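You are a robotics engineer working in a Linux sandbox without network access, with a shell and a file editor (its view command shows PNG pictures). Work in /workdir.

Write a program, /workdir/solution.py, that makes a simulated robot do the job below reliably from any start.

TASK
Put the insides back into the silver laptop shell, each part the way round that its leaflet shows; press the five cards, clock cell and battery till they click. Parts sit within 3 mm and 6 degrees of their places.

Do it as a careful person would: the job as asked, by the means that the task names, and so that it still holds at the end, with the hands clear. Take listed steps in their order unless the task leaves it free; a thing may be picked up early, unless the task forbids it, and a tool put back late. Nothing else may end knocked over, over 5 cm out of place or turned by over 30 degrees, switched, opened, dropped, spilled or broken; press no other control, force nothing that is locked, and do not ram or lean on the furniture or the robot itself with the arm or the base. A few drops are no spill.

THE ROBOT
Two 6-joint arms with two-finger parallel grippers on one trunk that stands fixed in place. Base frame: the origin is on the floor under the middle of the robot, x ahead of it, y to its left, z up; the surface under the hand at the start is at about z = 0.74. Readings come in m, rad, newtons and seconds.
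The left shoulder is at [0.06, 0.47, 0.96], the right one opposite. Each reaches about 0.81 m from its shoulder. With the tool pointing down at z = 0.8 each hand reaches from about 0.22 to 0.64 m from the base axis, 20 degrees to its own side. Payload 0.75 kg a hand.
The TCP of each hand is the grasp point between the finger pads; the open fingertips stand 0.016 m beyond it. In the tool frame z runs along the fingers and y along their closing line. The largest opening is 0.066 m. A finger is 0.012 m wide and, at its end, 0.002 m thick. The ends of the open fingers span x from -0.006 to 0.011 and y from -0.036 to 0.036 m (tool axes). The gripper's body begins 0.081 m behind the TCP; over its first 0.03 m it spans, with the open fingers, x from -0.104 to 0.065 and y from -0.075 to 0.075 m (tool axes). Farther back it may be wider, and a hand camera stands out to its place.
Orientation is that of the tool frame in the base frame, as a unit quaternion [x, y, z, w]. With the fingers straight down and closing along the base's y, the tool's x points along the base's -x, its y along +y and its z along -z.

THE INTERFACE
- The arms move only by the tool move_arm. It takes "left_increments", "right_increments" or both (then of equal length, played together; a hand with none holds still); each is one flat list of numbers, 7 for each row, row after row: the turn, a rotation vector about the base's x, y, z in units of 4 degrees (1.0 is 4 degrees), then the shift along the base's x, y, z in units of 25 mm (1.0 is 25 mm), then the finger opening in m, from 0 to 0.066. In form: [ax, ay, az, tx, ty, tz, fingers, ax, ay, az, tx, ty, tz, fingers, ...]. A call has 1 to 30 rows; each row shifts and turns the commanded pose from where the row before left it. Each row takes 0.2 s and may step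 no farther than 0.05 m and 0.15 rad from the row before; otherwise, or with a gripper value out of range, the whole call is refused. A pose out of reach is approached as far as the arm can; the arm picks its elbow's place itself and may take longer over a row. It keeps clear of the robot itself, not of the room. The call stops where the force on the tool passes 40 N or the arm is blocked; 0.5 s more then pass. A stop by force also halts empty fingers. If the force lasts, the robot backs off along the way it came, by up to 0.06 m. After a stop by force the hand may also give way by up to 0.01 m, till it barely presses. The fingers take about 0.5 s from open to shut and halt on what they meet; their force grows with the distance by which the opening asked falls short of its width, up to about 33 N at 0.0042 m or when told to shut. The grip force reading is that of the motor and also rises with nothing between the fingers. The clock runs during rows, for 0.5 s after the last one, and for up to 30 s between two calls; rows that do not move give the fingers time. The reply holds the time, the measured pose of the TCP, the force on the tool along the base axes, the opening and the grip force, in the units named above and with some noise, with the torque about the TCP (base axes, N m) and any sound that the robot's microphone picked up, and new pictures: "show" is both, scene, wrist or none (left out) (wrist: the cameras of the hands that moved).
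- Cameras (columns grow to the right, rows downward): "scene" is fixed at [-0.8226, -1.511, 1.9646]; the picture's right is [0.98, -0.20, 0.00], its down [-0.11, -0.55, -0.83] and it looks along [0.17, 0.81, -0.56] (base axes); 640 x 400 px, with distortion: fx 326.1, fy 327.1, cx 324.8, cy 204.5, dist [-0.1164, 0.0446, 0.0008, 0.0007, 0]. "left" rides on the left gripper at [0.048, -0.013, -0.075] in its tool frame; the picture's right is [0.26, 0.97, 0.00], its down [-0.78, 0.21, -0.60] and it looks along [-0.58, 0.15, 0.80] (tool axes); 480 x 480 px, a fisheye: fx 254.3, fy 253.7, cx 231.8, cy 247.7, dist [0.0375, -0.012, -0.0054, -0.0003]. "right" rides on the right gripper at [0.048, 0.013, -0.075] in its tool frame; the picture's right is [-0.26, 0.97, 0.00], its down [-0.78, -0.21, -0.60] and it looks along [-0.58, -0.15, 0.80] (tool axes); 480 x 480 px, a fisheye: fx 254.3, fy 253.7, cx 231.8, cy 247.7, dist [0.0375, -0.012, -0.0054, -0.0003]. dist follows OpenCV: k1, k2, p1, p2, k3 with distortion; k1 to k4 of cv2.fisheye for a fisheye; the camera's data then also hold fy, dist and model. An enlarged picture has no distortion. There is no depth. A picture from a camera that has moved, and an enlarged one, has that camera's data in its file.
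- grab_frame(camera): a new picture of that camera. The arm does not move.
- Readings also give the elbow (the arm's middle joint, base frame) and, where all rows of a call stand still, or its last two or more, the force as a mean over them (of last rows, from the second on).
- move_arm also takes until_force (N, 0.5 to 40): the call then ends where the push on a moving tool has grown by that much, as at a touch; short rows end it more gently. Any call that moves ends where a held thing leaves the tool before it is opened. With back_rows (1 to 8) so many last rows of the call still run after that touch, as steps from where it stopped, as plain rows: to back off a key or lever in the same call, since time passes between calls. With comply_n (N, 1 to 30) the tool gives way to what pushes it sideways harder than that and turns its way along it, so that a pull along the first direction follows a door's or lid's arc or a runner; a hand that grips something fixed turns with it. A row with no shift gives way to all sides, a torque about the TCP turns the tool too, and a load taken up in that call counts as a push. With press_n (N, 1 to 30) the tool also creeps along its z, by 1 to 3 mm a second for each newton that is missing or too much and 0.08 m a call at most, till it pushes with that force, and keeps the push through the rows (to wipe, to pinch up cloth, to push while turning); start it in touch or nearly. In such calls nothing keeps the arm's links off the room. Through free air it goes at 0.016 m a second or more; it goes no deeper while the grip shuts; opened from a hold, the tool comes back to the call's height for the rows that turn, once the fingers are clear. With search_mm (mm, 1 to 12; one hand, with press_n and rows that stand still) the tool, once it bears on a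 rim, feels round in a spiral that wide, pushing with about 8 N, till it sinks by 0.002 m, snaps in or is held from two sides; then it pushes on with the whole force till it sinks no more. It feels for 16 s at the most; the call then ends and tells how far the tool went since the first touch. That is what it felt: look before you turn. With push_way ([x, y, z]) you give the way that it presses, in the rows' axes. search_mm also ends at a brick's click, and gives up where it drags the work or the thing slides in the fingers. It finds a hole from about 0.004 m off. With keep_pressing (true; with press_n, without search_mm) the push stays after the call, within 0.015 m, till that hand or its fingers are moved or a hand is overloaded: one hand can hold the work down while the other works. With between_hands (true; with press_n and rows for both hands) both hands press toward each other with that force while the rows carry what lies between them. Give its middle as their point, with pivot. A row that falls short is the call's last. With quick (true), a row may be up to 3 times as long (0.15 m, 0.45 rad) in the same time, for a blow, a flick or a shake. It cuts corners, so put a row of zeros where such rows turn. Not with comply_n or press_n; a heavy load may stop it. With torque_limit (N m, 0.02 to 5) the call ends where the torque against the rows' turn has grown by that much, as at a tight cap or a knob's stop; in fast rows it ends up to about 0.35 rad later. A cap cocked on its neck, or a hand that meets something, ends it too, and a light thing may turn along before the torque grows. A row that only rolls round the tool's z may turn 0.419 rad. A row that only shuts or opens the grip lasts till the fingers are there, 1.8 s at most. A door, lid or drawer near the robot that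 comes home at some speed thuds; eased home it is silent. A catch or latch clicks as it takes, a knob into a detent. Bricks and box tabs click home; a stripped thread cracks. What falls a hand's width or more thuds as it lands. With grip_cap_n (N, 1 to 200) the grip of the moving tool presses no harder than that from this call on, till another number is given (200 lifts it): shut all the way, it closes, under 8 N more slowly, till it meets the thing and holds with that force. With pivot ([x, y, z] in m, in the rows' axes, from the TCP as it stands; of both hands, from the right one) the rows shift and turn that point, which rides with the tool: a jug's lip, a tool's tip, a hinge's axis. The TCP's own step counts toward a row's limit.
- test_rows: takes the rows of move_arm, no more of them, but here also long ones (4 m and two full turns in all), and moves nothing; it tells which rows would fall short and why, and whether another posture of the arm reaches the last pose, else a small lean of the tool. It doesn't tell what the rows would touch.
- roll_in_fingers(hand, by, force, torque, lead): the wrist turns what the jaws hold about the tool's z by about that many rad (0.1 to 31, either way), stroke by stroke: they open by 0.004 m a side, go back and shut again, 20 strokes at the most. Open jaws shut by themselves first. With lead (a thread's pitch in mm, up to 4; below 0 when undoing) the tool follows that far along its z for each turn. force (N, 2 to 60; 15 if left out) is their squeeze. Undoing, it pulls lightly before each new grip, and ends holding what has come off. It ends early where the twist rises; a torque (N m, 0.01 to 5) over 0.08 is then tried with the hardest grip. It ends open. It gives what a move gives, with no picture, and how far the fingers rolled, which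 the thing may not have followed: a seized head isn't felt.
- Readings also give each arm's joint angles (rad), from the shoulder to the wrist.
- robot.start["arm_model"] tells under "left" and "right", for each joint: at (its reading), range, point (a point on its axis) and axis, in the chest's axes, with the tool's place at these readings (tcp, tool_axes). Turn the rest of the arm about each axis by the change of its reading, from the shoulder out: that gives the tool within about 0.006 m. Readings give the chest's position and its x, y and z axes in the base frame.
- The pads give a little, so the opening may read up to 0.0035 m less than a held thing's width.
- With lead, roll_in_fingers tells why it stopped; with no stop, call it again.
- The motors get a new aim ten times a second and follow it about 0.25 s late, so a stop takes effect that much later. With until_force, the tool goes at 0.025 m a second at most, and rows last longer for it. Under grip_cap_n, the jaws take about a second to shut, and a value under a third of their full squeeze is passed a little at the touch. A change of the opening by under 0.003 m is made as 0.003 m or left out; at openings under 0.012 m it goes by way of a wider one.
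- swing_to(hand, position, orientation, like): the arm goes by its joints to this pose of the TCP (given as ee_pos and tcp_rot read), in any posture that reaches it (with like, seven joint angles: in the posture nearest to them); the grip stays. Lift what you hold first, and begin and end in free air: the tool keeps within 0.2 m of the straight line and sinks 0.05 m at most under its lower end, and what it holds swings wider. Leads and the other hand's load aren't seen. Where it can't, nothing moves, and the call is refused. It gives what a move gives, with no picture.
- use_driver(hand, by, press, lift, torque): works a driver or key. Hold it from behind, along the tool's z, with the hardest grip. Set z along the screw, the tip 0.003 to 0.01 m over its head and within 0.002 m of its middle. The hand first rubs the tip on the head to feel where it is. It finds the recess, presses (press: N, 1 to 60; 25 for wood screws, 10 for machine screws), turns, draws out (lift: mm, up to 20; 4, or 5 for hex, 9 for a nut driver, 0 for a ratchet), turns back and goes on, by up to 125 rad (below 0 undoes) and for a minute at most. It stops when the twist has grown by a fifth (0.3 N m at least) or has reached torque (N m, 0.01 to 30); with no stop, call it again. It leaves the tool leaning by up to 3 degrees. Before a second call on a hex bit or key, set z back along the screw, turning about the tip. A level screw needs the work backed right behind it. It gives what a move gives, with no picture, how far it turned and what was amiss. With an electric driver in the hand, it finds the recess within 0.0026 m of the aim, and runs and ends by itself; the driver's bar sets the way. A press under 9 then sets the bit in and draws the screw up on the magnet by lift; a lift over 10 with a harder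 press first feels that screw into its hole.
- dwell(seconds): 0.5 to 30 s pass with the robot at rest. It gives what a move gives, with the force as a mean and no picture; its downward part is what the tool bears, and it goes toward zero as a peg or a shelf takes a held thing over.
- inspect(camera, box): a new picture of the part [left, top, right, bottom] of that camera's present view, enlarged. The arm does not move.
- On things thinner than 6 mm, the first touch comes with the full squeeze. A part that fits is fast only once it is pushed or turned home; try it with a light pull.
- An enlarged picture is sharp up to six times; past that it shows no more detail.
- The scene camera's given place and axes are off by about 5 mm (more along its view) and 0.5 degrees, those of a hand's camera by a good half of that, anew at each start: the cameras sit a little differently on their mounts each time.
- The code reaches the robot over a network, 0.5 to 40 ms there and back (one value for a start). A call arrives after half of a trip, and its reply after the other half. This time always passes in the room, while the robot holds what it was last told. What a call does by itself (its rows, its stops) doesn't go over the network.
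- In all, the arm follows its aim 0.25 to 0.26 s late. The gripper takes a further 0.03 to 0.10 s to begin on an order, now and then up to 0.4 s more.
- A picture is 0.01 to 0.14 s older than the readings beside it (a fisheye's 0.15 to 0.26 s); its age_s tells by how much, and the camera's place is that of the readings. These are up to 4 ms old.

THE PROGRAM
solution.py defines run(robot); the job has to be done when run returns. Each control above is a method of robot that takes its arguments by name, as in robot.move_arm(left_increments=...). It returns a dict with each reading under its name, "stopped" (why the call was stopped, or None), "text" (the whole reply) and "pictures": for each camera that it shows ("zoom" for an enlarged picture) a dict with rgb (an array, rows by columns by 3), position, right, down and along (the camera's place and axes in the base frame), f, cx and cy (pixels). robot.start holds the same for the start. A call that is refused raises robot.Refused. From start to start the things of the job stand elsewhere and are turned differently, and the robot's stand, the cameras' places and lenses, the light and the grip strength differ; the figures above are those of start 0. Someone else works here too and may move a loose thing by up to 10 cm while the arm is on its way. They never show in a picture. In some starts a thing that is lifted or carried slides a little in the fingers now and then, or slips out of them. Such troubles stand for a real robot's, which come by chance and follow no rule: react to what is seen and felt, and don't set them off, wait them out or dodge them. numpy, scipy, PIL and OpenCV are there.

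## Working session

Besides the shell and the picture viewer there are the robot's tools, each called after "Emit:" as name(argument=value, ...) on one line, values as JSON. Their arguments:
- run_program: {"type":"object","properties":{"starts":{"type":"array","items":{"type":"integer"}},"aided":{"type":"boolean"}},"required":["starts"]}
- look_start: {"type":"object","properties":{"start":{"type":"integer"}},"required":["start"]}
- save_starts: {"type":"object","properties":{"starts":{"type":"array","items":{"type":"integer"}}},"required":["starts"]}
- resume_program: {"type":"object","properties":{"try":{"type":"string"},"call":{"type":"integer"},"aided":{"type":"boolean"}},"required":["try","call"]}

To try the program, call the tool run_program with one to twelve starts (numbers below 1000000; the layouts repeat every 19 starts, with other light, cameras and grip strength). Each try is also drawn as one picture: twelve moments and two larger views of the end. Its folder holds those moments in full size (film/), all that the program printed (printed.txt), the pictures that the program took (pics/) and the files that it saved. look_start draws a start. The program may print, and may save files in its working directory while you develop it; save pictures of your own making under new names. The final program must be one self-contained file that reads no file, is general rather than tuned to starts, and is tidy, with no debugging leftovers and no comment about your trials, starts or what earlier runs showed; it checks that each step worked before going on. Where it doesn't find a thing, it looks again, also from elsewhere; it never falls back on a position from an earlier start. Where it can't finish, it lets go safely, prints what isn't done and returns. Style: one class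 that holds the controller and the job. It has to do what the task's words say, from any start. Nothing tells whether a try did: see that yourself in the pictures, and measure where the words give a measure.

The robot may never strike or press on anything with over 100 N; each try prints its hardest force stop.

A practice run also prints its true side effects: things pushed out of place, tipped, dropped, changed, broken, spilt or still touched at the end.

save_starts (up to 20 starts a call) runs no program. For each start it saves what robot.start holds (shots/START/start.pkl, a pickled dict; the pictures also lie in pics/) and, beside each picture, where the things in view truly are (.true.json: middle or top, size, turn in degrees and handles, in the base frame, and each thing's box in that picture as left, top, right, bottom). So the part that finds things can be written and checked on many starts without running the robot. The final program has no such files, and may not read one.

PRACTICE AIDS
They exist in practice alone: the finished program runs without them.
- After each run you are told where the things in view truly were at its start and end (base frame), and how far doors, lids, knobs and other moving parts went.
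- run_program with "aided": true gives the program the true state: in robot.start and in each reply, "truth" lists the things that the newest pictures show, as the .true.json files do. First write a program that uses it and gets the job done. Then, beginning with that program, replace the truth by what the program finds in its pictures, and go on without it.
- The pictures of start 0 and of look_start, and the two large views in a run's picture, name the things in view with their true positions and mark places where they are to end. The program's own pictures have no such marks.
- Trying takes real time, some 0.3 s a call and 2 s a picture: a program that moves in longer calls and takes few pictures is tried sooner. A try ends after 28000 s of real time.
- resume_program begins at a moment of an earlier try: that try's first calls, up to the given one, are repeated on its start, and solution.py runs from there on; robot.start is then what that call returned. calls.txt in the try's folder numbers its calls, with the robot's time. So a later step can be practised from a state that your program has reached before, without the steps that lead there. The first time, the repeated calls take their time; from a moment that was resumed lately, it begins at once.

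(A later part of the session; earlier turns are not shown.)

```bash
cd /workdir; wc -l src/*.py; cat dev/mk.sh; cat src/a_geom.py src/b_models.py
```

```text
   165 src/a_geom.py
   491 src/b_models.py
   399 src/c_vision.py
   281 src/m_motion.py
   110 src/n_look.py
   303 src/o_find.py
   113 src/p_plan.py
   287 src/q_handle.py
   258 src/r_plates.py
   101 src/z_job.py
  2508 total
cd /workdir; cat src/[a-z]_*.py "$@" > solution.py; python3 -m py_compile solution.py && wc -l solution.py
"""Puts the insides back into a laptop shell, with two arms and the cameras on their hands.

Each thing is modelled as a set of coloured prisms and is measured by fitting their edges to enlarged pictures.
The arms are first calibrated on the shell. Then each part, in the leaflet's order, is found, pinched, measured in
the fingers, lined up with its place, felt in, inspected and, if it has a latch, pressed until it clicks.

Poses are 4 x 4 matrices. Lengths and angles are in m and rad unless a table says otherwise.
"""
from contextlib import suppress
from functools import cache
from heapq import heappop, heappush
from itertools import pairwise, product
from types import SimpleNamespace

import cv2
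import numpy as np
from numpy.lib.stride_tricks import sliding_window_view
from scipy.ndimage import gaussian_filter1d
from scipy.optimize import least_squares
from scipy.spatial.transform import Rotation

MM = 1e-3
DEG = np.pi / 180
UP = np.array([0., 0., 1.])
SIDES = (-1, 1)


# ---------------------------------------------------------------------------------------------------------------------
# Poses

def turn(vector):
    """The rotation matrix of a rotation vector."""
    return cv2.Rodrigues(np.asarray(vector, float))[0]


def turn_vector(matrix):
    return Rotation.from_matrix(matrix[:3, :3]).as_rotvec()


def pose(position=(0, 0, 0), rotation=None):
    matrix = np.eye(4)
    matrix[:3, 3] = position
    if rotation is not None:
        matrix[:3, :3] = rotation
    return matrix


def flat(x, y, z, yaw=0.):
    """A level pose."""
    return pose((x, y, z), turn(UP * yaw))


def inverse(matrix):
    return pose(-matrix[:3, 3] @ matrix[:3, :3], matrix[:3, :3].T)


def apply(matrix, points):
    """Points moved by a pose, or by each of many poses."""
    origin = matrix[:3, 3] if matrix.ndim == 2 else matrix[..., None, :3, 3]
    return np.asarray(points) @ np.swapaxes(matrix[..., :3, :3], -1, -2) + origin


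def shifted(matrix, shift):
    return pose(matrix[:3, 3] + shift, matrix[:3, :3])


def nudged(matrix, step):
    """The pose moved by a shift and a turn about its own origin, both in the outer axes."""
    return pose(matrix[:3, 3] + step[:3], turn(step[3:]) @ matrix[:3, :3])


def difference(goal, start):
    """The shift and the turn that nudge one pose into another."""
    return np.r_[goal[:3, 3] - start[:3, 3], turn_vector(goal[:3, :3] @ start[:3, :3].T)]


def squared(matrix):
    """A pose rid of the rounding errors of many products."""
    return pose(matrix[:3, 3], turn(turn_vector(matrix)))


def yaw_of(matrix):
    return np.arctan2(matrix[1, 0] - matrix[0, 1], matrix[0, 0] + matrix[1, 1])


def wrap(angle):
    return (angle + np.pi) % (2 * np.pi) - np.pi


def norm(vector):
    return np.linalg.norm(vector, axis=-1)


def unit(vector):
    return vector / np.maximum(norm(vector), 1e-12)[..., None]


def tool_axes(heading, lean=0.):
    """The tool's rotation with the fingers down, leaning toward `heading` and closing across it."""
    return turn(UP * heading) @ turn([0, -lean, 0]) @ np.diag([-1., 1., -1.])


# ---------------------------------------------------------------------------------------------------------------------
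# The arms. Joint angles are those of the right arm; the left arm's are mirrored on reading.

HANDS = ('left', 'right')
SHOULDER = {'left': np.array([.06, .47, .96]), 'right': np.array([.06, -.47, .96])}
MIRROR = {'left': np.array([-1, 1, 1, -1, 1, -1]), 'right': np.ones(6)}
UPPER_ARM, CRANK, FOREARM, HAND = np.hypot(.3, .06), np.arctan2(.06, .3), .3, .1995
FLANGE = np.array([[0., 0, 1], [0, 1, 0], [-1, 0, 0]])
LOW = np.array([-1.9, -1.815, CRANK + .23, -2.5, .18, -3.054])
HIGH = np.array([1.9, 1.222, 3.107, 2.5, 2.199, 3.054])
STIFFNESS = np.array([43., 265, 227, 78, 37, 10.4])


def forward(hand, q):
    """The tool's pose and its Jacobian at the joint angles q."""
    waist = turn([0, 0, q[0]])
    elbow = SHOULDER[hand] + UPPER_ARM * waist @ [np.sin(q[1] + CRANK), 0, np.cos(q[1] + CRANK)]
    forearm = waist @ turn([0, q[1] + q[2] - np.pi / 2, 0])
    wrist = elbow + FOREARM * forearm[:, 0]
    palm = forearm @ turn([q[3], 0, 0]) @ turn([0, q[4], 0])
    tcp = wrist + HAND * palm[:, 0]
    axes = np.array([UP, waist[:, 1], waist[:, 1], forearm[:, 0], palm[:, 1], palm[:, 0]])
    points = np.array([SHOULDER[hand], SHOULDER[hand], elbow, wrist, wrist, wrist])
    jacobian = np.vstack([np.cross(axes, tcp - points).T, axes.T])
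    return pose(tcp, palm @ turn([q[5], 0, 0]) @ FLANGE), jacobian


def backward(hand, tool, near=None):
    """The joint angles of one or many tool poses, with the wrist bent down (or as at `near`); NaN beyond reach."""
    x, y, z = np.moveaxis(tool[..., :3, 3] - HAND * tool[..., :3, 2] - SHOULDER[hand], -1, 0)
    cosine = (x * x + y * y + z * z - UPPER_ARM ** 2 - FOREARM ** 2) / (2 * UPPER_ARM * FOREARM)
    bend = np.arccos(np.where(np.abs(cosine) <= 1, cosine, np.nan))
    waist = np.arctan2(y, x)
    upper = np.arctan2(np.hypot(x, y), z) - np.arctan2(FOREARM * np.sin(bend), UPPER_ARM + FOREARM * np.cos(bend))
    lower = upper + bend
    along = np.stack([np.sin(lower) * np.cos(waist), np.sin(lower) * np.sin(waist), np.cos(lower)], -1)
    across = np.stack([-np.sin(waist), np.cos(waist), 0 * waist], -1)
    wrist = np.stack([along, across, np.cross(along, across)], -2) @ tool[..., :3, :3] @ FLANGE.T
    q = np.stack([waist, upper - CRANK, bend + CRANK,
                  np.arctan2(wrist[..., 1, 0], -wrist[..., 2, 0]),
                  np.arccos(np.clip(wrist[..., 0, 0], -1, 1)),
                  np.arctan2(wrist[..., 0, 1], wrist[..., 0, 2])], -1)
    if near is not None and abs(wrap(q[3] - near[3])) > np.pi / 2 and q[4] + near[4] < .8:
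        q[3:] = wrap(q[3] + np.pi), -q[4], wrap(q[5] + np.pi)
    return q


def leeway(q):
    """How far joint angles stay from their limits and from a stretched elbow or wrist; negative beyond."""
    return np.nan_to_num(np.minimum(q - LOW, HIGH - q).min(-1), nan=-1)


def slack(hand, q):
    """Where the soft joints' aims lie from their angles: the sag, and half the width of the friction band."""
    tool, jacobian = forward(hand, q)
    lever = np.cross(tool[:3, 2], jacobian[3:].T)[:, 2]
    forearm = np.sin(q[1] + q[2])
    shoulder = 15 * np.sin(q[1] + CRANK) + 12 * forearm + 5 * lever[1]
    sag = -np.array([0, shoulder, 10 * forearm + 3 * lever[2], 0, 4 * lever[4], 0])
    band = np.array([3.8, 1.5 + .44 * abs(shoulder), 5, 1.5, 1, 4])
    return sag * 1e-3, band * 1e-3


# ---------------------------------------------------------------------------------------------------------------------
# What the things look like. A shape is a list of solids: upright convex prisms, given in mm in the thing's own frame.

COLOURS = {
    'soot': (27, 27, 26), 'black': (58, 58, 57), 'grey': (127, 125, 123), 'silver': (159, 155, 148),
    'steel': (162, 167, 169), 'metal': (182, 181, 174), 'chrome': (211, 208, 203), 'white': (228, 227, 223),
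    'cream': (224, 220, 196), 'brass': (160, 156, 132), 'tan': (125, 110, 95), 'gold': (175, 150, 85),
    'yellow': (232, 193, 62), 'copper': (165, 101, 60), 'red': (152, 78, 75), 'rose': (161, 71, 92),
    'pink': (209, 154, 161), 'green': (68, 115, 76), 'blue': (70, 101, 142), 'mat': (82, 115, 142),
    'slate': (112, 114, 116)}


def join(lists):
    return [item for items in lists for item in items]


def prism(points, low, high, colour):
    outline = np.array(points, float) * MM
    bounds = outline.min(0), outline.max(0)
    return [SimpleNamespace(outline=outline, bounds=bounds, low=low * MM, high=high * MM, colour=colour)]


def box(x, y, length, width, low, high, colour, radius=0):
    angles = (np.arange(4)[:, None] + ([.1, .5, .9] if radius else [.5])).ravel() * np.pi / 2
    rays = np.c_[np.cos(angles), np.sin(angles)]
    return prism((x, y) + np.sign(rays) * (length / 2 - radius, width / 2 - radius) + rays * radius, low, high, colour)


def disc(x, y, diameter, low, high, colour):
    angles = np.arange(24) * np.pi / 12
    return prism(np.c_[x + np.cos(angles) * diameter / 2, y + np.sin(angles) * diameter / 2], low, high, colour)


def bar(start, end, width, low, high, colour):
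    along = unit(np.subtract(end, start, dtype=float)) * width / 2
    across = np.array([-along[1], along[0]])
    return prism([start - across, end - across, end + across, start + across], low, high, colour)


def pocket(x, y, length, width, arm, thick, low, high, colour):
    """Four corner brackets round an opening."""
    return join(
        box(x + i * (length + thick - arm) / 2, y + j * (width + thick) / 2, arm + thick, thick, low, high, colour)
        + box(x + i * (length + thick) / 2, y + j * (width - arm) / 2, thick, arm, low, high, colour)
        for i in SIDES for j in SIDES)


def card_slot(x, y, length, width):
    return (box(x, y, length - 5, width - 5, 1.8, 5.1, 'black')
            + pocket(x, y, length + .8, width + .8, 3.9, 2.3, 1.8, 7.9, 'cream')
            + box(x - length / 2 - 2.6, y, 4.4, width - 9, 1.8, 5.6, 'white'))


def level(solid, z):
    """A solid's outline at a height."""
    points = np.full((len(solid.outline), 3), float(z))
    points[:, :2] = solid.outline
    return points


def corners(solids):
    return np.vstack([level(solid, z) for solid in solids for z in (solid.low, solid.high)])


def moved(solids, place):
    return join(prism(apply(place, level(solid, 0))[:, :2] / MM,
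                      (place[2, 3] + solid.low) / MM, (place[2, 3] + solid.high) / MM, solid.colour)
                for solid in solids)


def footprint(solids, spacing=.008):
    """Points all over the underside of a shape's hull."""
    hull = cv2.convexHull(np.float32(corners(solids)[:, :2]))
    rim = [np.linspace(start, end, int(norm(end - start) / spacing * 2) + 1, endpoint=False)
           for start, end in pairwise([*hull[:, 0], hull[0, 0]])]
    line = np.arange(-.12, .12, spacing)
    inner = [point for point in product(line, line) if cv2.pointPolygonTest(hull, point, False) > 0]
    return np.pad(np.vstack([*rim, inner]), ((0, 0), (0, 1)))


def clearance(points, things, most=.012):
    """The least distance, up to `most`, from each set of points to the things and to the space under them."""
    every = points.reshape(-1, 3)
    least = np.full(len(every), most)

    def within(some, low, high, top):
        x, y, z = some.T
        return np.flatnonzero((x > low[0] - most) & (x < high[0] + most)
                              & (y > low[1] - most) & (y < high[1] + most) & (z < top + most))

    for thing in things:
        hull = apply(thing.pose, corners(thing.solids))
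        near = within(every, hull.min(0), hull.max(0), hull[:, 2].max())
        if not len(near):
            continue
        local = apply(inverse(thing.pose), every[near])
        for solid in thing.solids:
            close = within(local, *solid.bounds, solid.high)
            if len(close):
                normals = unit(np.roll(solid.outline, -1, 0) - solid.outline) @ [[0, -1], [1, 0]]
                aside = (local[close, :2] @ normals.T - (solid.outline * normals).sum(1)).max(1)
                least[near[close]] = np.minimum(least[near[close]], np.maximum(aside, local[close, 2] - solid.high))
    return least.reshape(points.shape[:-1]).min(-1)


SHAPES = {
    'shell': (
        # Floor and walls.
        box(0, 0, 370, 245, 1, 4, 'silver')
        + box(0, 121.3, 370, 2.4, 4, 15.5, 'steel') + box(-183.8, 0, 2.4, 245, 4, 15.5, 'steel')
        + box(-28, -121.3, 314, 2.4, 4, 15.5, 'steel') + box(165, -121.3, 40, 2.4, 4, 15.5, 'steel')
        + box(183.8, 94.7, 2.4, 55.6, 4, 15.5, 'steel')
        # Posts and pins for the board and the blower.
        + join(disc(x, y, 8, 4, 7.8, 'black') + disc(x, y, 4.8, 7.8, 7.8, 'gold') for x, y in (
            (-88, 58.8), (-30, 31.8), (43, 58.8), (27, 21.8),
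            (-40.1, -35.2), (27, -66.2), (-40.1, -88.2), (-88, -110.2)))
        + join(disc(x, y, 8, 4, 7.8, 'black') + disc(x, y, 3.4, 7.8, 13, 'gold')
               for x, y in ((-88, -8.2), (43, -110.2)))
        + join(disc(-105, y, 3.5, 4, 14.7, 'gold') for y in (54.8, 8.8))
        # Seats of the hinges and speakers, the battery, the caddy, the reader, the port board and the jack.
        + join(box(i * 162.5, 96.1, 36.8, 38.6, 4, 9.8, 'black')
               + pocket(i * 122, 96, 25.2, 39.2, 6, 2.1, 4, 9.4, 'black')
               + join(disc(i * 151, 96.1 + j * 12, 3.3, 9.8, 15.5, 'gold') for j in SIDES) for i in SIDES)
        + pocket(0, 94.8, 205.4, 45.3, 10, 2.1, 4, 12.3, 'black') + box(50, 70.1, 25.3, 3.7, 4, 11.8, 'black')
        + pocket(-143, -66.2, 71.2, 101.2, 10, 2.3, 4, 9.5, 'black') + box(-143, -12.5, 40, 5.8, 4, 10.8, 'black')
        + pocket(92, -92.1, 61.2, 43.2, 6, 2.2, 4, 8.3, 'black')
        + pocket(164, -92.1, 27.2, 43.2, 6, 2.2, 4, 8.3, 'black')
        + pocket(136.6, -108.2, 13.3, 17.3, 3.2, 2, 4, 8.7, 'black')
        # Rails and stop of the drive.
        + join(box(118.1, 1.9 + j * 64.8, 123.4, 2.3, 4, 11.2, 'black')
               + box(63, 1.9 + j * 64.8, 14, 2.3, 11.2, 17.5, 'black')
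               + box(63, 1.9 + j * 62.5, 14, 7, 17.5, 19, 'metal') for j in SIDES)
        + box(54.2, 1.9, 4.4, 43.7, 4, 13.6, 'black')),
    'board': (
        # Plate, heat sink and holes.
        box(0, -.1, 145, 183, 0, 1.8, 'blue') + box(0, 0, 26, 26, 1.8, 16, 'soot')
        + join(disc(x, y, 9.1, 1.8, 1.8, 'copper') + disc(x, y, 4.6, 1.8, 1.8, 'blue')
               for x, y in ((-65.5, 17.2), (65.5, -85)))
        # The chip's socket and the pipe's posts.
        + box(-35.5, 57.4, 42.2, 42.2, 1.8, 5.1, 'rose') + pocket(-35.5, 57.4, 36.2, 36.2, 5.2, 2.2, 5.1, 7.2, 'rose')
        + join(disc(-35.5, 57.4 + j * 27, 8, 1.8, 8.2, 'grey') + disc(-35.5, 57.4 + j * 27, 2.8, 8.2, 15, 'grey')
               for j in SIDES)
        # The cards' slots, the cell's holder and the coils.
        + card_slot(6.7, 57.4, 22, 42) + card_slot(49.8, 47.5, 30, 68) + card_slot(49.8, -40.8, 30, 68)
        + card_slot(-41.5, -16.8, 30, 27) + card_slot(-41.5, -63, 26, 22)
        + disc(2.7, -63, 25.3, 1.8, 4.5, 'cream') + box(2.7, -63, 3.8, 11.8, 4.5, 4.5, 'gold')
        + join(disc(2.7 + i * 8.3, -63 + j * 8.3, 2.4, 4.5, 7.5, 'cream') for i in SIDES for j in SIDES)
        + join(box(x, y, 6.8, 6.8, 1.8, 5.1, 'grey')
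               for x, y in ((-65.5, 63.5), (-65.5, 51.5), (-65.5, 39.5), (-47.5, 17.3)))),
    'chip': (
        box(0, 0, 34.8, 34.8, 0, 1.4, 'green') + box(0, 0, 12.5, 11, 1.4, 1.6, 'grey')
        + box(-1, 14, 16, 5, 1.4, 1.4, 'black') + box(-4, -15.2, 3, 3, 1.4, 1.4, 'white')
        + prism([(-16.7, 16.7), (-16.7, 14.2), (-14.2, 16.7)], 1.4, 1.4, 'gold')),
< truncated lines 332-376 >
..., 15, 60, 0, 11.5, 'copper') + box(56, 0, 28, 28, 7.5, 10.5, 'copper')
        + box(56, 0, 13.7, 66, 10.5, 11.8, 'steel') + join(disc(56, j * 27, 4.4, 11.8, 11.8, 'black') for j in SIDES)
        + join(bar(start, end, 7.7, 11.5, 14.2, 'copper') for start, end in pairwise(
            ((-59, -30.4), (-59, 20.8), (-51, 28), (-.6, 28), (9.1, 21.3), (23.1, 4.1), (34, 0), (69, 0))))),
}

SHELL_HALVES = .185, .1225

# Turns, in degrees, that make no difference to a part.
EQUAL_TURNS = {'speaker': (0, 180), 'cell': range(0, 360, 15)}

# Shifts along y, in mm, at which a part looks much like itself, so that a fit has to be begun from each of them.
SLIDES = {'memory': (0, -16, 16), 'upright caddy': (0, -8, 8, -16, 16), 'upright drive': (0, -8, 8, -16, 16, -24, 24)}

# The two hinges differ only in the mottling of their plates. This is the right one's less the left one's,
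# along one side, at 2 mm a cell.
MOTTLING = np.array([[int(digit) - 4 for digit in row] for row in (
    '344344346434445', '223344357643456', '654465324653335', '555564113653213', '235455125564334')])

# The heights of the pink pads, and of the pedestals on them that hold the thin parts.
PAD, PEDESTAL = .0055, .0135


# ---------------------------------------------------------------------------------------------------------------------
# The leaflet's steps: each part, what it sits on, and its place there (x, y, z in mm, turn in degrees).

STEPS = (
    ('blower', 'shell', -128, 31.8, 4, 0),
    ('jack', 'shell', 136.6, -108.2, 4, 0),
    ('board', 'shell', -22.5, -25.3, 7.8, 0),
    ('chip', 'board', -35.5, 57.4, 5.6, 0),
    ('pipe', 'board', -91.5, 57.4, -2, 0),
    ('memory', 'board', 49.8, 47.5, 5.1, 0),
    ('memory', 'board', 49.8, -40.8, 5.1, 0),
    ('cell', 'board', 2.7, -63, 4.5, 0),
    ('modem', 'board', -41.5, -63, 5.1, 0),
    ('radio', 'board', -41.5, -16.8, 5.1, 0),
    ('storage', 'board', 6.7, 57.4, 5.1, 0),
    ('port', 'shell', 164, -92.1, 4, 0),
    ('reader', 'shell', 92, -92.1, 4, 0),
    ('caddy', 'shell', -143, -66.2, 4, 0),
    ('drive', 'shell', 120.7, 1.9, 4, 180),
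    ('speaker', 'shell', -122, 96, 4, 0),
    ('speaker', 'shell', 122, 96, 4, 0),
    ('battery', 'shell', 0, 94.8, 4, 0),
    ('hinge', 'shell', -161, 96.1, 9.8, 180),
    ('hinge', 'shell', 161, 96.1, 9.8, 0))
CARDS = ('memory', 'storage', 'modem', 'radio')
THIN = (*CARDS, 'chip', 'cell')
CLICKING = (*CARDS, 'cell', 'battery')
UNDER = {**dict.fromkeys(THIN, ['board']), 'pipe': ['blower', 'chip']}


# ---------------------------------------------------------------------------------------------------------------------
# The gripper, in the frame of the point between its fingertips, and the ways to pinch the parts.

WIDEST = .066
FINGER = MM * np.array([(5, .2, 0), (-5, .2, 0), (5, 2, 0), (-5, 2, 0),
                        (-40, 9, -95), (-40, 46, -95), (23, 9, -95), (23, 46, -95)])
BODY = MM * np.array([*product(np.linspace(-107, 62, 7), np.linspace(-75, 75, 5), (-97, -127))])

# Where to pinch each part: x, y, the closing line's direction, the width there, the fingertips' height, and a cost.
PINCHES = {
    'blower': ([(0, y, 0, 60, 3, abs(y) / 20) for y in (-10, 0, 10)]
               + [(x, 0, 90, 60, 3, abs(x) / 20) for x in (-10, 0, 10)]),
    'jack': [(0, 0, 0, 12, 6.5, 0), (0, 0, 90, 16, 6.5, .2)],
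    'board': [(0, 0, 0, 26, 5, 0), (0, 0, 90, 26, 5, 0)],
    'chip': [(0, 0, 0, 34.8, -.6, 0), (0, 0, 90, 34.8, -.6, .2)],
    'pipe': [(-20, 28, 90, 7.7, 9.5, .2), (-10, 28, 90, 7.7, 9.5, 0), (16, 12.7, 39, 7.7, 9.5, .3)],
    'memory': [(0, y, 0, 30, -.3, abs(y) / 20) for y in (-12, 0, 12)],
    'storage': [(0, 0, 0, 22, -.3, .6), (0, 0, 90, 42, -.3, 0)],
    'modem': [(0, 0, 0, 26, -.3, .6), (0, 0, 90, 22, -.3, 0)],
    'radio': [(0, 0, 0, 30, -.3, .6), (0, 0, 90, 27, -.3, 0)],
    'cell': [(0, 0, direction, 20, .3, 0) for direction in range(0, 180, 30)],
    'port': [(5, 0, 90, 34, 2.5, 0), (5, -10, 0, 15, 4.6, .8), (5, 10, 0, 15, 4.6, .8)],
    'reader': [(0, -4, 0, 53.8, 2.5, .2), (-8, -4, 90, 32.8, 2.5, 0)],
    'speaker': [(0, 0, 0, 24, 4, 0), (0, 0, 90, 38, 6, .1), (0, 0, 0, 24, 6, .2)],
    'battery': [(x, 0, 90, 44, z, abs(x) / 20 + (z < 7)) for x in (-20, -10, 0, 10, 20) for z in (2, 9.5)],
    'hinge': [(12, 0, 0, 6, 25, 0), (12, 0, 90, 12, 25, .2)],
    'upright caddy': [(0, 0, 0, 9.4, 48, 0)],
    'upright drive': [(0, 0, 0, 13, 104, 0)],
}
TOWING = {'battery': [(x, 0, 90, 44, 9.5, .5) for x in (-90, -70, -45, 45, 70, 90)]}

# The squeeze in N (200 is the full one), the height of what guides a part into its place,
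# and how far above its place it may be let go.
HANDLING = {
    kind: SimpleNamespace(squeeze=squeeze, rim=rim * MM, drop=drop * MM) for kinds, squeeze, rim, drop in (
        (CARDS, 12, 2.8, 1.6),
        (['chip'], 12, 1.8, 1.2),
        (['cell'], 10, 3, 1.3),
        (['blower'], 20, 10.7, 0),
        (['board'], 200, 5.2, 0),
        (['pipe'], 20, 6, 0),
        (['jack', 'port', 'reader'], 15, 4.7, 0),
        (['speaker'], 25, 5.7, 0),
        (['hinge'], 15, 5.7, 0),
        (['battery'], 200, 8.3, 4.5),
        (['upright caddy'], 200, 5.5, 1.8),
        (['upright drive'], 200, 7.2, 1.8)) for kind in kinds}


def overturned(kind):
    """The shape of a part that lies on its back, where it shows no marks."""
    solids = SHAPES[kind]
    return moved(solids[:1], flat(0, 0, max(solid.high for solid in solids) - solids[0].high))


def end_pinches(solid, height):
    """Pinches across each of the four ends of a solid."""
    size = np.ptp(solid.outline, axis=0) / MM
    return [(*np.roll((end * max(0, size[axis] / 2 - 9), 0), axis), 90 - 90 * axis, size[1 - axis], height, 0)
            for axis in (0, 1) for end in SIDES]


# A small part that slips out of the fingers may land on its back, and the jack also on a side.
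FALLEN = {'fallen ' + kind: kind for kind in (*THIN, 'blower', 'port', 'reader', 'speaker', 'jack')}
SHAPES.update({name: overturned(kind) for name, kind in FALLEN.items()})
FALLEN.update({'sidelong jack': 'jack', 'endwise jack': 'jack'})
SHAPES.update({'sidelong jack': box(0, 0, 14.4, 16, 0, 12, 'yellow', 1),
               'endwise jack': box(0, 0, 14.4, 12, 0, 16, 'yellow', 1)})
HANDLING.update({name: HANDLING[kind] for name, kind in FALLEN.items()})
PINCHES.update({name: end_pinches(SHAPES[name][0], -.3 if kind in THIN else 4) for name, kind in FALLEN.items()})


def fingers(tip, gap, margin):
    """The corners of both fingers, grown by a margin."""
    grown = (FINGER[:, None] + margin * np.array([(1, 1, 1), (1, -1, 1), (-1, -1, 1), (-1, 1, 1)])).reshape(-1, 3)
    return [apply(tip, (grown + (0, gap / 2, 0)) * (1, side, 1)) for side in SIDES]


@cache
def finger_skin():
    """Points on the surface of one finger, close together at its end."""
    points = []
    for depth in (0, 2, 5, 9, 14, 20, 28, 38, 50, 62, 80):
        across = np.linspace(-5 - .37 * depth, 5 + .19 * depth + 4 * (depth > 40), 7)
        inner, outer = .2 + .1 * depth, 2 + .45 * depth
        points += [(x, y, -depth) for x in across for y in (inner, outer)]
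        points += [(x, (inner + outer) / 2, -depth) for x in across[[0, -1]]]
    return MM * np.array(points)


def gripper(gap):
    """Points on the surface of the whole gripper."""
    return np.vstack([(finger_skin() + (0, gap / 2, 0)) * (1, side, 1) for side in SIDES] + [BODY])


def grip_set(kind, tips, widths, costs, rough=False):
    """Grips in a part's own frame: fingertip poses, widths, costs and the points of the just opened gripper."""
    points = [apply(tip, gripper(width + 3 * MM)) + UP * HANDLING[kind].drop for tip, width in zip(tips, widths)]
    return SimpleNamespace(tips=np.array(tips), widths=np.array(widths), costs=np.array(costs),
                           points=np.array(points), rough=np.full(len(tips), rough))


@cache
def grips(kind, rough=False):
    """All ways to pinch a part.
    Rough ones may be askew to its sides, too flat for the camera or, to tow it, far off its middle."""
    pinches, skews, leans = PINCHES[kind], (0,), range(-36, 37, 6)
    if rough:
        pinches, skews, leans = pinches + TOWING.get(kind, []), (-30, -15, 0, 15, 30), range(-36, 55, 6)
    pad = MM * np.array([(x, 0, -depth) for x in np.linspace(-5, 5, 21) for depth in np.arange(0, 3, .5)])
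    found = []
    for (x, y, direction, width, height, cost), skew, side, lean in product(pinches, skews, SIDES, leans):
        top = max(solid.high for solid in SHAPES[kind]
                  if cv2.pointPolygonTest(np.float32(solid.outline), (x * MM, y * MM), True) > -.004)
        axes = tool_axes((direction + skew + 90 * side) * DEG, lean * DEG)
        points = pad @ axes.T
        z = height * MM - points[:, 2].min()
        contact = points[points[:, 2] + z < top].mean(0)
        width = width / np.cos(skew * DEG) + 14 * abs(np.tan(skew * DEG))
        hidden = kind == 'hinge' and axes[0, 0] > .5 and lean < -20
        cost += (lean / 50) ** 2 + abs(skew) / (3 if kind in TOWING else 10) + 6 * hidden
        found.append((pose((x * MM - contact[0], y * MM - contact[1], z), axes), width * MM, cost))
    rooms = clearance(grip_set(kind, *zip(*found)).points, [SimpleNamespace(solids=SHAPES[kind], pose=np.eye(4))])
    found = [(tip, width, cost) for (tip, width, cost), room in zip(found, rooms) if room > .3 * MM and width < .062]
    return grip_set(kind, *zip(*found), rough)


# ---------------------------------------------------------------------------------------------------------------------
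# The caddy and the drive are plates, wider than the fingers open. Each is pushed till its foot, its +x end, meets the
# shell. It is tipped up there, taken by its faces, set on its foot at a slant some way short of its place, lowered,
# and nudged home.

PLATES = {'caddy': MM * np.array([70, 100, 9.4]), 'drive': MM * np.array([128.7, 127, 13.2])}
SHORT = {'caddy': .0065, 'drive': .026}
SLANT = 45 * DEG
AROUND_PLATE, UNDER_PLATE = .04, .05  # Finger openings.


def tipped(kind, angle):
    """A plate tipped up about the lower edge of its foot."""
    foot = flat(PLATES[kind][0] / 2, 0, 0)
    return foot @ pose(rotation=turn([0, angle, 0])) @ inverse(foot)


def upright(kind):
    """The frame of a plate's upright shape in its own."""
    return pose(PLATES[kind] * (.5, 0, .5), turn([0, -np.pi / 2, 0]))


def quarter(side):
    """The turn toward one of four sides."""
    return flat(0, 0, 0, side * np.pi / 2)


def halves(kind, side):
    """Half a plate's length and width when it is pushed toward one of its sides, and the opening to push it with."""
    length, width = PLATES[kind][side % 2] / 2, PLATES[kind][1 - side % 2] / 2
    return length, width, np.minimum(2 * width - .018, WIDEST)


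@cache
def pushers(kind, heights, shut):
    """Poses of fingertips that push along x on a plate's edge at x = 0, some mm above its underside, and their costs.
    Open fingers push side by side, shut ones with the back of one of them."""
    ridges = np.linspace(FINGER[[2, 3]], FINGER[[7, 5]], 200).reshape(-1, 3)
    tips, costs = [], []
    for height, heading, lean in product(heights, np.radians((90, -90) if shut else (0, 180)), range(-24, 49, 12)):
        axes = tool_axes(heading, lean * DEG)
        points = np.vstack([ridges, ridges * (1, -1, 1)]) @ axes.T
        z = height * MM - points[:, 2].min()
        points = points[points[:, 2] + z < PLATES[kind][2]]
        tips.append(pose((-points[:, 0].max(), -points[:, 1].mean(), z), axes))
        costs.append(((lean - 12 * np.cos(heading)) / 30) ** 2 + (height - heights[0]) / 2)
    return np.array(tips), np.array(costs)


@cache
def levers(kind, step):
    """Paths on which the open fingers tip a plate up by the pad of one of them, its foot against a stop, in steps of
    some degrees, and their costs. The tool rolls along for part of the way."""
    length, _, thickness = PLATES[kind]
    paths, costs = [], []
    for side, lean, follow in product(SIDES, (0, 15, 30, -15), (50, 40, 30)):
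        rear = -length / 2, 0, .003 + .005 * abs(np.sin(lean * DEG))
        path = []
        for angle in np.radians(np.arange(0, 91, step)):
            axes = turn([0, min(angle, follow * DEG) - 14 * DEG, 0]) @ tool_axes(side * np.pi / 2, lean * DEG)
            contact = apply(tipped(kind, angle), rear) - (thickness * np.sin(angle), 0, 0)
            path.append(pose(contact - side * axes[:, 1] * WIDEST / 2, axes))
        paths.append(path)
        costs.append(abs(lean) / 20 + (50 - follow) / 10)
    return np.array(paths), np.array(costs)


@cache
def lowerings(kind):
    """Paths on which the open fingers let a slanting plate down on the lower one and draw that out from under it,
    and the slant in degrees from which the plate drops on each."""
    rear, under = (-PLATES[kind][0] / 2, 0, 0), turn([0, SLANT, 0]) @ (.013, 0, UNDER_PLATE / 2)
    paths, drops = [], []
    for side, lean, drop in product(SIDES, (0, 15, -15, 30), np.arange(2, 22, 1.5)):
        axes = turn([0, SLANT - np.pi / 2, 0]) @ tool_axes(side * np.pi / 2, lean * DEG)
        path = [pose(apply(tipped(kind, angle), rear) + under, axes) for angle in np.radians(np.linspace(26, drop, 5))]
        paths.append(path + [shifted(path[-1], (-out, 0, 0)) for out in (.008, .016, .024)])
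        drops.append(drop)
    return np.array(paths), np.array(drops)


def twist(starts, ends):
    """The steady motion between spots (x + i y, yaw) in the plane: the way in the mover's own axes, and the turn."""
    angle = wrap((ends - starts)[..., 1].real)
    way = (ends - starts)[..., 0] * np.exp(-1j * (starts[..., 1] + angle / 2)) / np.sinc(angle / 2 / np.pi)
    return way, angle


def glide(start, way, angle, shares):
    """The positions and headings, as complex numbers, at shares of a steady motion."""
    way, angle = way[..., None] * shares, angle[..., None] * shares
    positions = start[0] + way * np.exp(1j * (start[1] + angle / 2)) * np.sinc(angle / 2 / np.pi)
    return positions, np.exp(1j * (start[1] + angle))


def level_poses(positions, headings, z):
    """The poses of positions and headings that are given as complex numbers."""
    matrices = np.tile(flat(0, 0, z), (len(positions), 1, 1))
    for column, values in ((0, headings), (1, 1j * headings), (3, positions)):
        matrices[:, 0, column], matrices[:, 1, column] = values.real, values.imag
    return matrices


def thrust(kind, way, angle):
    """How to push a plate through steady motions: toward which side, where across it, and how near it is to slip."""
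    side = np.rint(np.angle(way) / np.pi * 2).astype(int) % 4
    way = way / 1j ** side + 1e-9
    length, width, gap = halves(kind, side)
    across = -((length ** 2 + width ** 2 / 3) * angle + length * way.imag) / way.real
    play = width - gap / 2 - .007
    slip = np.maximum(np.abs(way.imag) / (.005 + .1 * way.real), np.abs(across) / (width - .012))
    return side, np.clip(across, -play, play), slip
```

```bash
cd /workdir; cat src/o_find.py
```

```text
    # Keeping track of the things on the table.

    def things(self, *without):
        """Everything that is known to lie on the table."""
        without = [*without, *(hold.part for hold in self.held.values() if hold)]
        return [thing for thing in (self.shell, *self.parts, *self.clutter)
                if thing.pose is not None and all(thing is not other for other in without)]

    def loose(self, without):
        return [part for part in self.parts if part is not without and not part.placed and part.pose is not None]

    def assembly(self, base, without=None):
        """A thing and all the parts that it holds."""
        return [base] + join(self.assembly(part, without) for part in self.parts
                             if part.base is base and part.placed and part is not without)

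    def update(self, thing, place):
        """Notes a new pose of a thing, and of the parts that it holds."""
        change = place @ inverse(thing.pose)
        for member in self.assembly(thing):
            member.pose = squared(change @ member.pose)

    def reshape(self, part, kind):
        part.kind, part.solids = kind, SHAPES[kind]

    def middle(self, part, place=None):
        """The point of a part to look at."""
        return apply(part.pose if place is None else place, UP * part.solids[0].high)

    def span(self, part):
        """The size of a view that shows a part and what is round it."""
        return .03 + 2 * norm(corners(part.solids)[:, :2]).max()

    def surface(self, points, *without):
        """The height of whatever lies under a point or under several."""
        heights = self.table + np.arange(0, .03, .001)
        free = clearance(np.atleast_2d(points) * (1, 1, 0) + heights[:, None, None] * UP, self.things(*without)) > 0
        return heights[np.argmax(free)]

    def masked(self, views, part, *others):
        """The views without what stands higher than a part, and without brackets that could pass for its edges."""
        top, obstacles = self.middle(part)[2] + MM, []
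        for thing in self.things(part, *others, *self.clutter):
            solids = thing.solids[1:] if thing.kind in ('shell', 'board') else thing.solids
            alike = part.solids[0].colour if thing is self.shell else None
            solids = [solid for solid in solids if thing.pose[2, 3] + solid.high > top or solid.colour == alike]
            obstacles += bodies(solids, thing.pose)
        return [hide(view, obstacles) for view in views]

    def register(self, base, view, without=None):
        """Measures the shell or the board, with all that it holds, afresh in a view.
        Gives its pose as it appears there."""
        members, before = self.assembly(base, without), base.pose
        focus = before @ pose(apply(inverse(before), view.point) * (1, 1, 0))
        solids = [solid for member in members for solid in moved(member.solids, inverse(focus) @ member.pose)
                  if solid.outline.min(0).max() < view.size and solid.outline.max(0).min() > -view.size]
        for error in (2 * MM, 8 * MM):
            doubt = [error, error, .0015, .006, .006, 6 * error]
            found = fit(solids, focus, self.masked([view], *members), doubt, 2 * error)
            if found.count > 25 and found.quality > (.4 if found.count > 150 and error < 3 * MM else .5):
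                break
        else:
            raise RuntimeError(f'the {base.kind} is not where it was')
        change = inverse(focus) @ found.pose
        self.update(self.shell, focus @ flat(*change[:2, 3], 0, yaw_of(change)) @ inverse(focus) @ self.shell.pose)
        return found.pose @ inverse(focus) @ before

    def follow_shell(self, point):
        """Measures the shell near a point; where it has moved far, finds it anew."""
        try:
            self.register(self.shell, self.look(point, .24))
        except RuntimeError:
            before = self.shell.pose
            view = self.look(before[:3, 3], .46)
            for _, x, y, yaw in search('shell', survey(view, view.point, .36, .003), 3):
                turned = wrap(2 * (yaw - yaw_of(before))) / 2
                self.update(self.shell, flat(x, y, 0, turned) @ pose(UP * self.table, before[:3, :3]))
                with suppress(RuntimeError):
                    self.register(self.shell, view)
                    return
            self.update(self.shell, before)

    # Finding the parts.

    def overview(self, x, y, size=.38):
        view = self.look(np.array([x, y, self.table + .008]), size, [HANDS[int(y < 0)]], tilt=0)
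        view.plan = survey(view, view.point, size / 2, .001)
        discount(view.plan, view.camera[:3, 3], self.assembly(self.shell) + self.bare)
        return view

    def sweep(self):
        """Looks over the whole table and finds the parts that are not in their places, the large ones first."""
        views = [self.overview(x, y * side) for side in SIDES for x, y in SWEEP]
        self.chart(views)
        loose = [(part, part.pose) for part in self.parts if not part.placed and not part.lying]
        for part, _ in loose:
            part.pose = None
        for part, before in sorted(loose, key=lambda pair: -self.span(pair[0])):
            if not self.spot(part, views):
                part.pose = before
        return views

    def chart(self, views):
        """Finds the mat, the pink pads and the leaflet."""
        step, cells, origin = .004, 400, np.array([.1, -.8])
        xs, ys = np.meshgrid(*(origin[:, None] + np.arange(cells) * step))
        ground = np.dstack([xs, ys, np.full_like(xs, self.table)])
        shares, total = np.zeros((2, cells, cells)), np.full((cells, cells), 1e-9)
        for view in views:
            plan = survey(view, np.array([.9, 0, self.table]), .8, step)
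            weight = plan.seen * unit(ground - view.camera[:3, 3])[..., 2] ** 16
            shares += weight * [likeness(plan, 'mat'), likeness(plan, 'pink')]
            total += weight
        mat, pink = shares / total > .35

        def patches(mask, size):
            mask = cv2.morphologyEx(np.uint8(mask), cv2.MORPH_OPEN, np.ones((size, size)))
            outlines = cv2.findContours(mask, cv2.RETR_EXTERNAL, cv2.CHAIN_APPROX_SIMPLE)[0]
            return [np.float32(origin + line[:, 0] * step) for line in outlines if cv2.contourArea(line) > 200]

        def obstacle(kind, outline, slabs):
            outline = cv2.convexHull(outline)[:, 0] / MM
            solids = join(prism(outline + (back, 0), 0, high, 'white') for back, high in slabs)
            return SimpleNamespace(kind=kind, solids=solids, pose=flat(0, 0, self.table))

        self.mat = cv2.convexHull(np.vstack(patches(mat, 7)))
        self.bare = [
            SimpleNamespace(solids=box(500, side * 200, 800, 400, 0, 0, 'slate'), pose=flat(0, edge, self.table))
            for side, edge in zip(SIDES, (self.mat[..., 1].min(), self.mat[..., 1].max()))]
        inside = cv2.fillConvexPoly(np.zeros((cells, cells), np.uint8), np.int32((self.mat - origin) / step), 1) > 0
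        pink = cv2.morphologyEx(np.uint8(pink & inside), cv2.MORPH_CLOSE, np.ones((5, 5))) > 0
        emptied = all(part.placed for part in self.parts if part.kind in THIN)
        slab = [(0, (PEDESTAL if emptied else PAD) / MM)]
        self.clutter = [obstacle('pad', cv2.boxPoints(cv2.minAreaRect(outline)), slab) for outline in patches(pink, 3)]
        leaning = [(.3 * high - 12, high) for high in range(40, 360, 40)]
        self.clutter += [obstacle('leaflet', outline, leaning)
                         for outline in patches(inside & ~mat & ~pink & (total > 1e-6), 17) if outline[:, 0].min() > .6]

    def recognise(self, kind, guess, views, error, method=fit):
        """The best fit of a kind of part near a guess, whichever way round it lies."""
        uneven = clearance(apply(guess, corners(SHAPES[kind])) - UP * .03, [self.shell, *self.clutter]) < .003
        tilted = kind == 'pipe' or uneven and FALLEN.get(kind, kind) in self.dropped
        doubt, fits = doubts(kind, error, .004, .1 if tilted else .03, .1), []
        for name in [name for name in FALLEN if FALLEN[name] == FALLEN.get(kind)] or [kind]:
            length, width, _ = np.ptp(corners(SHAPES[name]), axis=0)
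            square = abs(length - width) < .0045 and 'cell' not in name
            symmetric = name in EQUAL_TURNS or name in FALLEN or 'upright' in name
            yaws = range(0, 180 if symmetric else 360, 90 if square else 180)
            for slide, yaw in product(SLIDES.get(name, [0]), yaws):
                if not slide or max(found.quality for found in fits) < .88:
                    start = guess @ flat(0, slide * MM, 0, yaw * DEG)
                    fits.append((fit if slide else method)(SHAPES[name], start, views, doubt, error))
                    fits[-1].kind = name
        return max(fits, key=lambda found: found.quality + .02 * (found is fits[0]))

    def candidates(self, part, views):
        """The likeliest places of a part in wide views, the best first, each with its score and its view.
        Places where a like part is known to be, and those far off the mat, are passed over."""
        if 'cell' in part.kind:
            places = [(place, view) for view in views for place in circles(view, view.point, view.size / 2)]
            alike = ['blower']
        else:
            places = [(place, view) for view in views for place in search(part.kind, view.plan)]
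            alike = PINCHES if part.kind in FALLEN else THIN if part.kind in THIN else [part.kind]
        taken = [(other.pose[:2, 3], .006 if other.placed and other.kind in THIN else .02)
                 for other in self.things(part) if other.kind in alike]
        beyond, chosen = .06 if part.pose is None else .14, []
        for (score, x, y, yaw), view in sorted(places, key=lambda pair: -pair[0][0]):
            known = any(norm(spot - (x, y)) < radius for spot, radius in taken)
            if score >= .27 and not known and cv2.pointPolygonTest(self.mat, (x, y), True) >= -beyond:
                taken.append((np.array([x, y]), .02))
                chosen.append((score, flat(x, y, view.point[2], yaw), view))
        return chosen[:6]

    def resting_heights(self, part, place):
        """The heights at which a part may lie at a place: on a pedestal, on what is under it, or across things."""
        point = place[:3, 3]
        under, top = self.surface(point, part), self.surface(apply(place, .7 * footprint(part.solids)), part)
        padded = part.kind in THIN and under > self.surface(point, part, *self.clutter)
        across = part.kind in self.dropped and top > under + .003
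        return [z for z, possible in ((self.table + PEDESTAL, padded), (under, True), (top, across)) if possible]

    def spot(self, part, views):
        """Seeks a part in wide views; tells whether it is found. The cell is too small there for a fit."""
        tiny, error, best = 'cell' in part.kind, .003 if part.kind in FALLEN else .005, None
        for score, place, view in self.candidates(part, views):
            if best and score < best.score:
                break
            point, eye = place[:3, 3], view.camera[:3, 3]
            showing = [other for other in views if np.abs(project(other, point) - 240).max() < 220]
            steepest = sorted(showing, key=lambda other: unit(point - other.camera[:3, 3])[2])[:3]
            for z in self.resting_heights(part, place):
                x, y, _ = eye + (point - eye) * (eye[2] - z - part.solids[0].high) / (eye[2] - point[2])
                found = SimpleNamespace(pose=pose((x, y, z), place[:3, :3]), quality=1)
                if not tiny:
                    found = self.recognise(part.kind, found.pose, steepest, error)
                found.score = score * min(1, found.quality / .75)
                if found.quality > .45 and (not best or (found.score, found.quality) > (best.score, best.quality)):
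                    best = found
        if best and best.score > (.75 if tiny else .27 if best.quality > .8 else .36):
            part.pose = best.pose
            return True
        return False

    def examine(self, part, wish=None):
        """Takes a close look at a part where it is thought to be; gives the view if it is there."""
        size = self.span(part) + (.12 if part.lying else 0)
        views = self.masked([self.look(self.middle(part), size, wish=wish)], part)
        if part.lying and self.recognise(part.lying.kind, part.lying.pose, views, .012, refit).quality > .7:
            self.flatten(part, part.lying.pose)
        if 'cell' in part.kind:
            (score, x, y, _), = circles(views[0], self.middle(part), .03, 1)
            if score < .65:
                return None
            part.pose = flat(x, y, part.pose[2, 3])
        found = self.recognise(part.kind, part.pose, views, .012 if part.kind in PLATES else .005, refit)
        if part.lying:
            standing = flat(*found.pose[:2, 3], self.surface(found.pose[:3, 3], part), yaw_of(found.pose))
            if abs(standing[2, 3] - found.pose[2, 3]) > 2 * MM:
                found = self.recognise(part.kind, standing, views, .005, refit)
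            there = found.quality > .65
        elif part.kind in FALLEN:
            proper = FALLEN[part.kind]
            there = found.quality > .6 and not face_up(views[0], self.recognise(proper, found.pose, views, .003))
        else:
            there = face_up(views[0], found) if self.may_have_fallen(part) else found.quality > .55
        if not there:
            return None
        self.reshape(part, found.kind)
        self.update(part, found.pose)
        return views[0]

    def may_have_fallen(self, part):
        return part.kind in self.dropped and part.kind in FALLEN.values()

    def glimpses(self, part):
        """Ever wider sets of views to seek a part in, beginning with none at all."""
        if part.pose is not None:
            x, y = part.pose[:2, 3]
            yield []
            for size in (.22, .38) if part.kind in self.dropped and self.span(part) < .12 else (.38,):
                yield [self.overview(x, y, size)]
        yield self.sweep()

    def sight(self, part, views):
        return (not views or self.spot(part, views)) and self.examine(part)

    def salvage(self, part, views):
        """Seeks a part as lying on its back or side; if it does, takes one step toward righting it and says so."""
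        kind = part.kind
        try:
            self.reshape(part, 'fallen ' + kind)
            if not self.sight(part, views):
                return False
            self.fetch(part)
            return True
        finally:
            self.reshape(part, kind)

    def locate(self, part, turns=6):
        """Finds a part: where it was last seen, else round about there, else anywhere on the table.
        Rights it if it has fallen over."""
        if part.lying and part.misses < 3 and (self.examine(part) or self.examine(part, (60, 10))):
            return
        if part.lying:
            self.flatten(part, part.lying.pose)
        for views in self.glimpses(part):
            if self.sight(part, views):
                return
            if turns and self.may_have_fallen(part) and self.salvage(part, views):
                self.locate(part, turns - 1)
                return
        part.pose = None
        self.dropped.add(part.kind)
        raise RuntimeError('it was not found')

    def hinges_swapped(self, left, right):
        """Looks at both hinges, from more sides while in doubt; tells whether each has been taken for the other."""
        evidence = 0
        for wish in (0, 5), (70, 15), (-70, 15):
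            for hinge, sign in (left, 1), (right, -1):
                view = self.examine(hinge, wish)
                if view:
                    evidence += sign * handedness(view, hinge.pose)
                else:
                    self.locate(hinge)
            if abs(evidence) > 4:
                break
        return evidence > 0

    def pair_off(self, part):
        """Of two loose hinges, gives each the place that is its own; of two loose speakers, the nearer place."""
        twins = [other for other in self.loose(None) if other.kind == part.kind]
        if len(twins) < 2 or part.kind not in ('hinge', 'speaker'):
            return
        one, other = twins
        if part.kind == 'hinge':
            swapped = self.hinges_swapped(one, other)
        else:
            swapped = (one.pose - other.pose)[:2, 3] @ (self.shell.pose @ (one.home - other.home))[:2, 3] < 0
        if swapped:
            one.pose, other.pose = other.pose, one.pose
```

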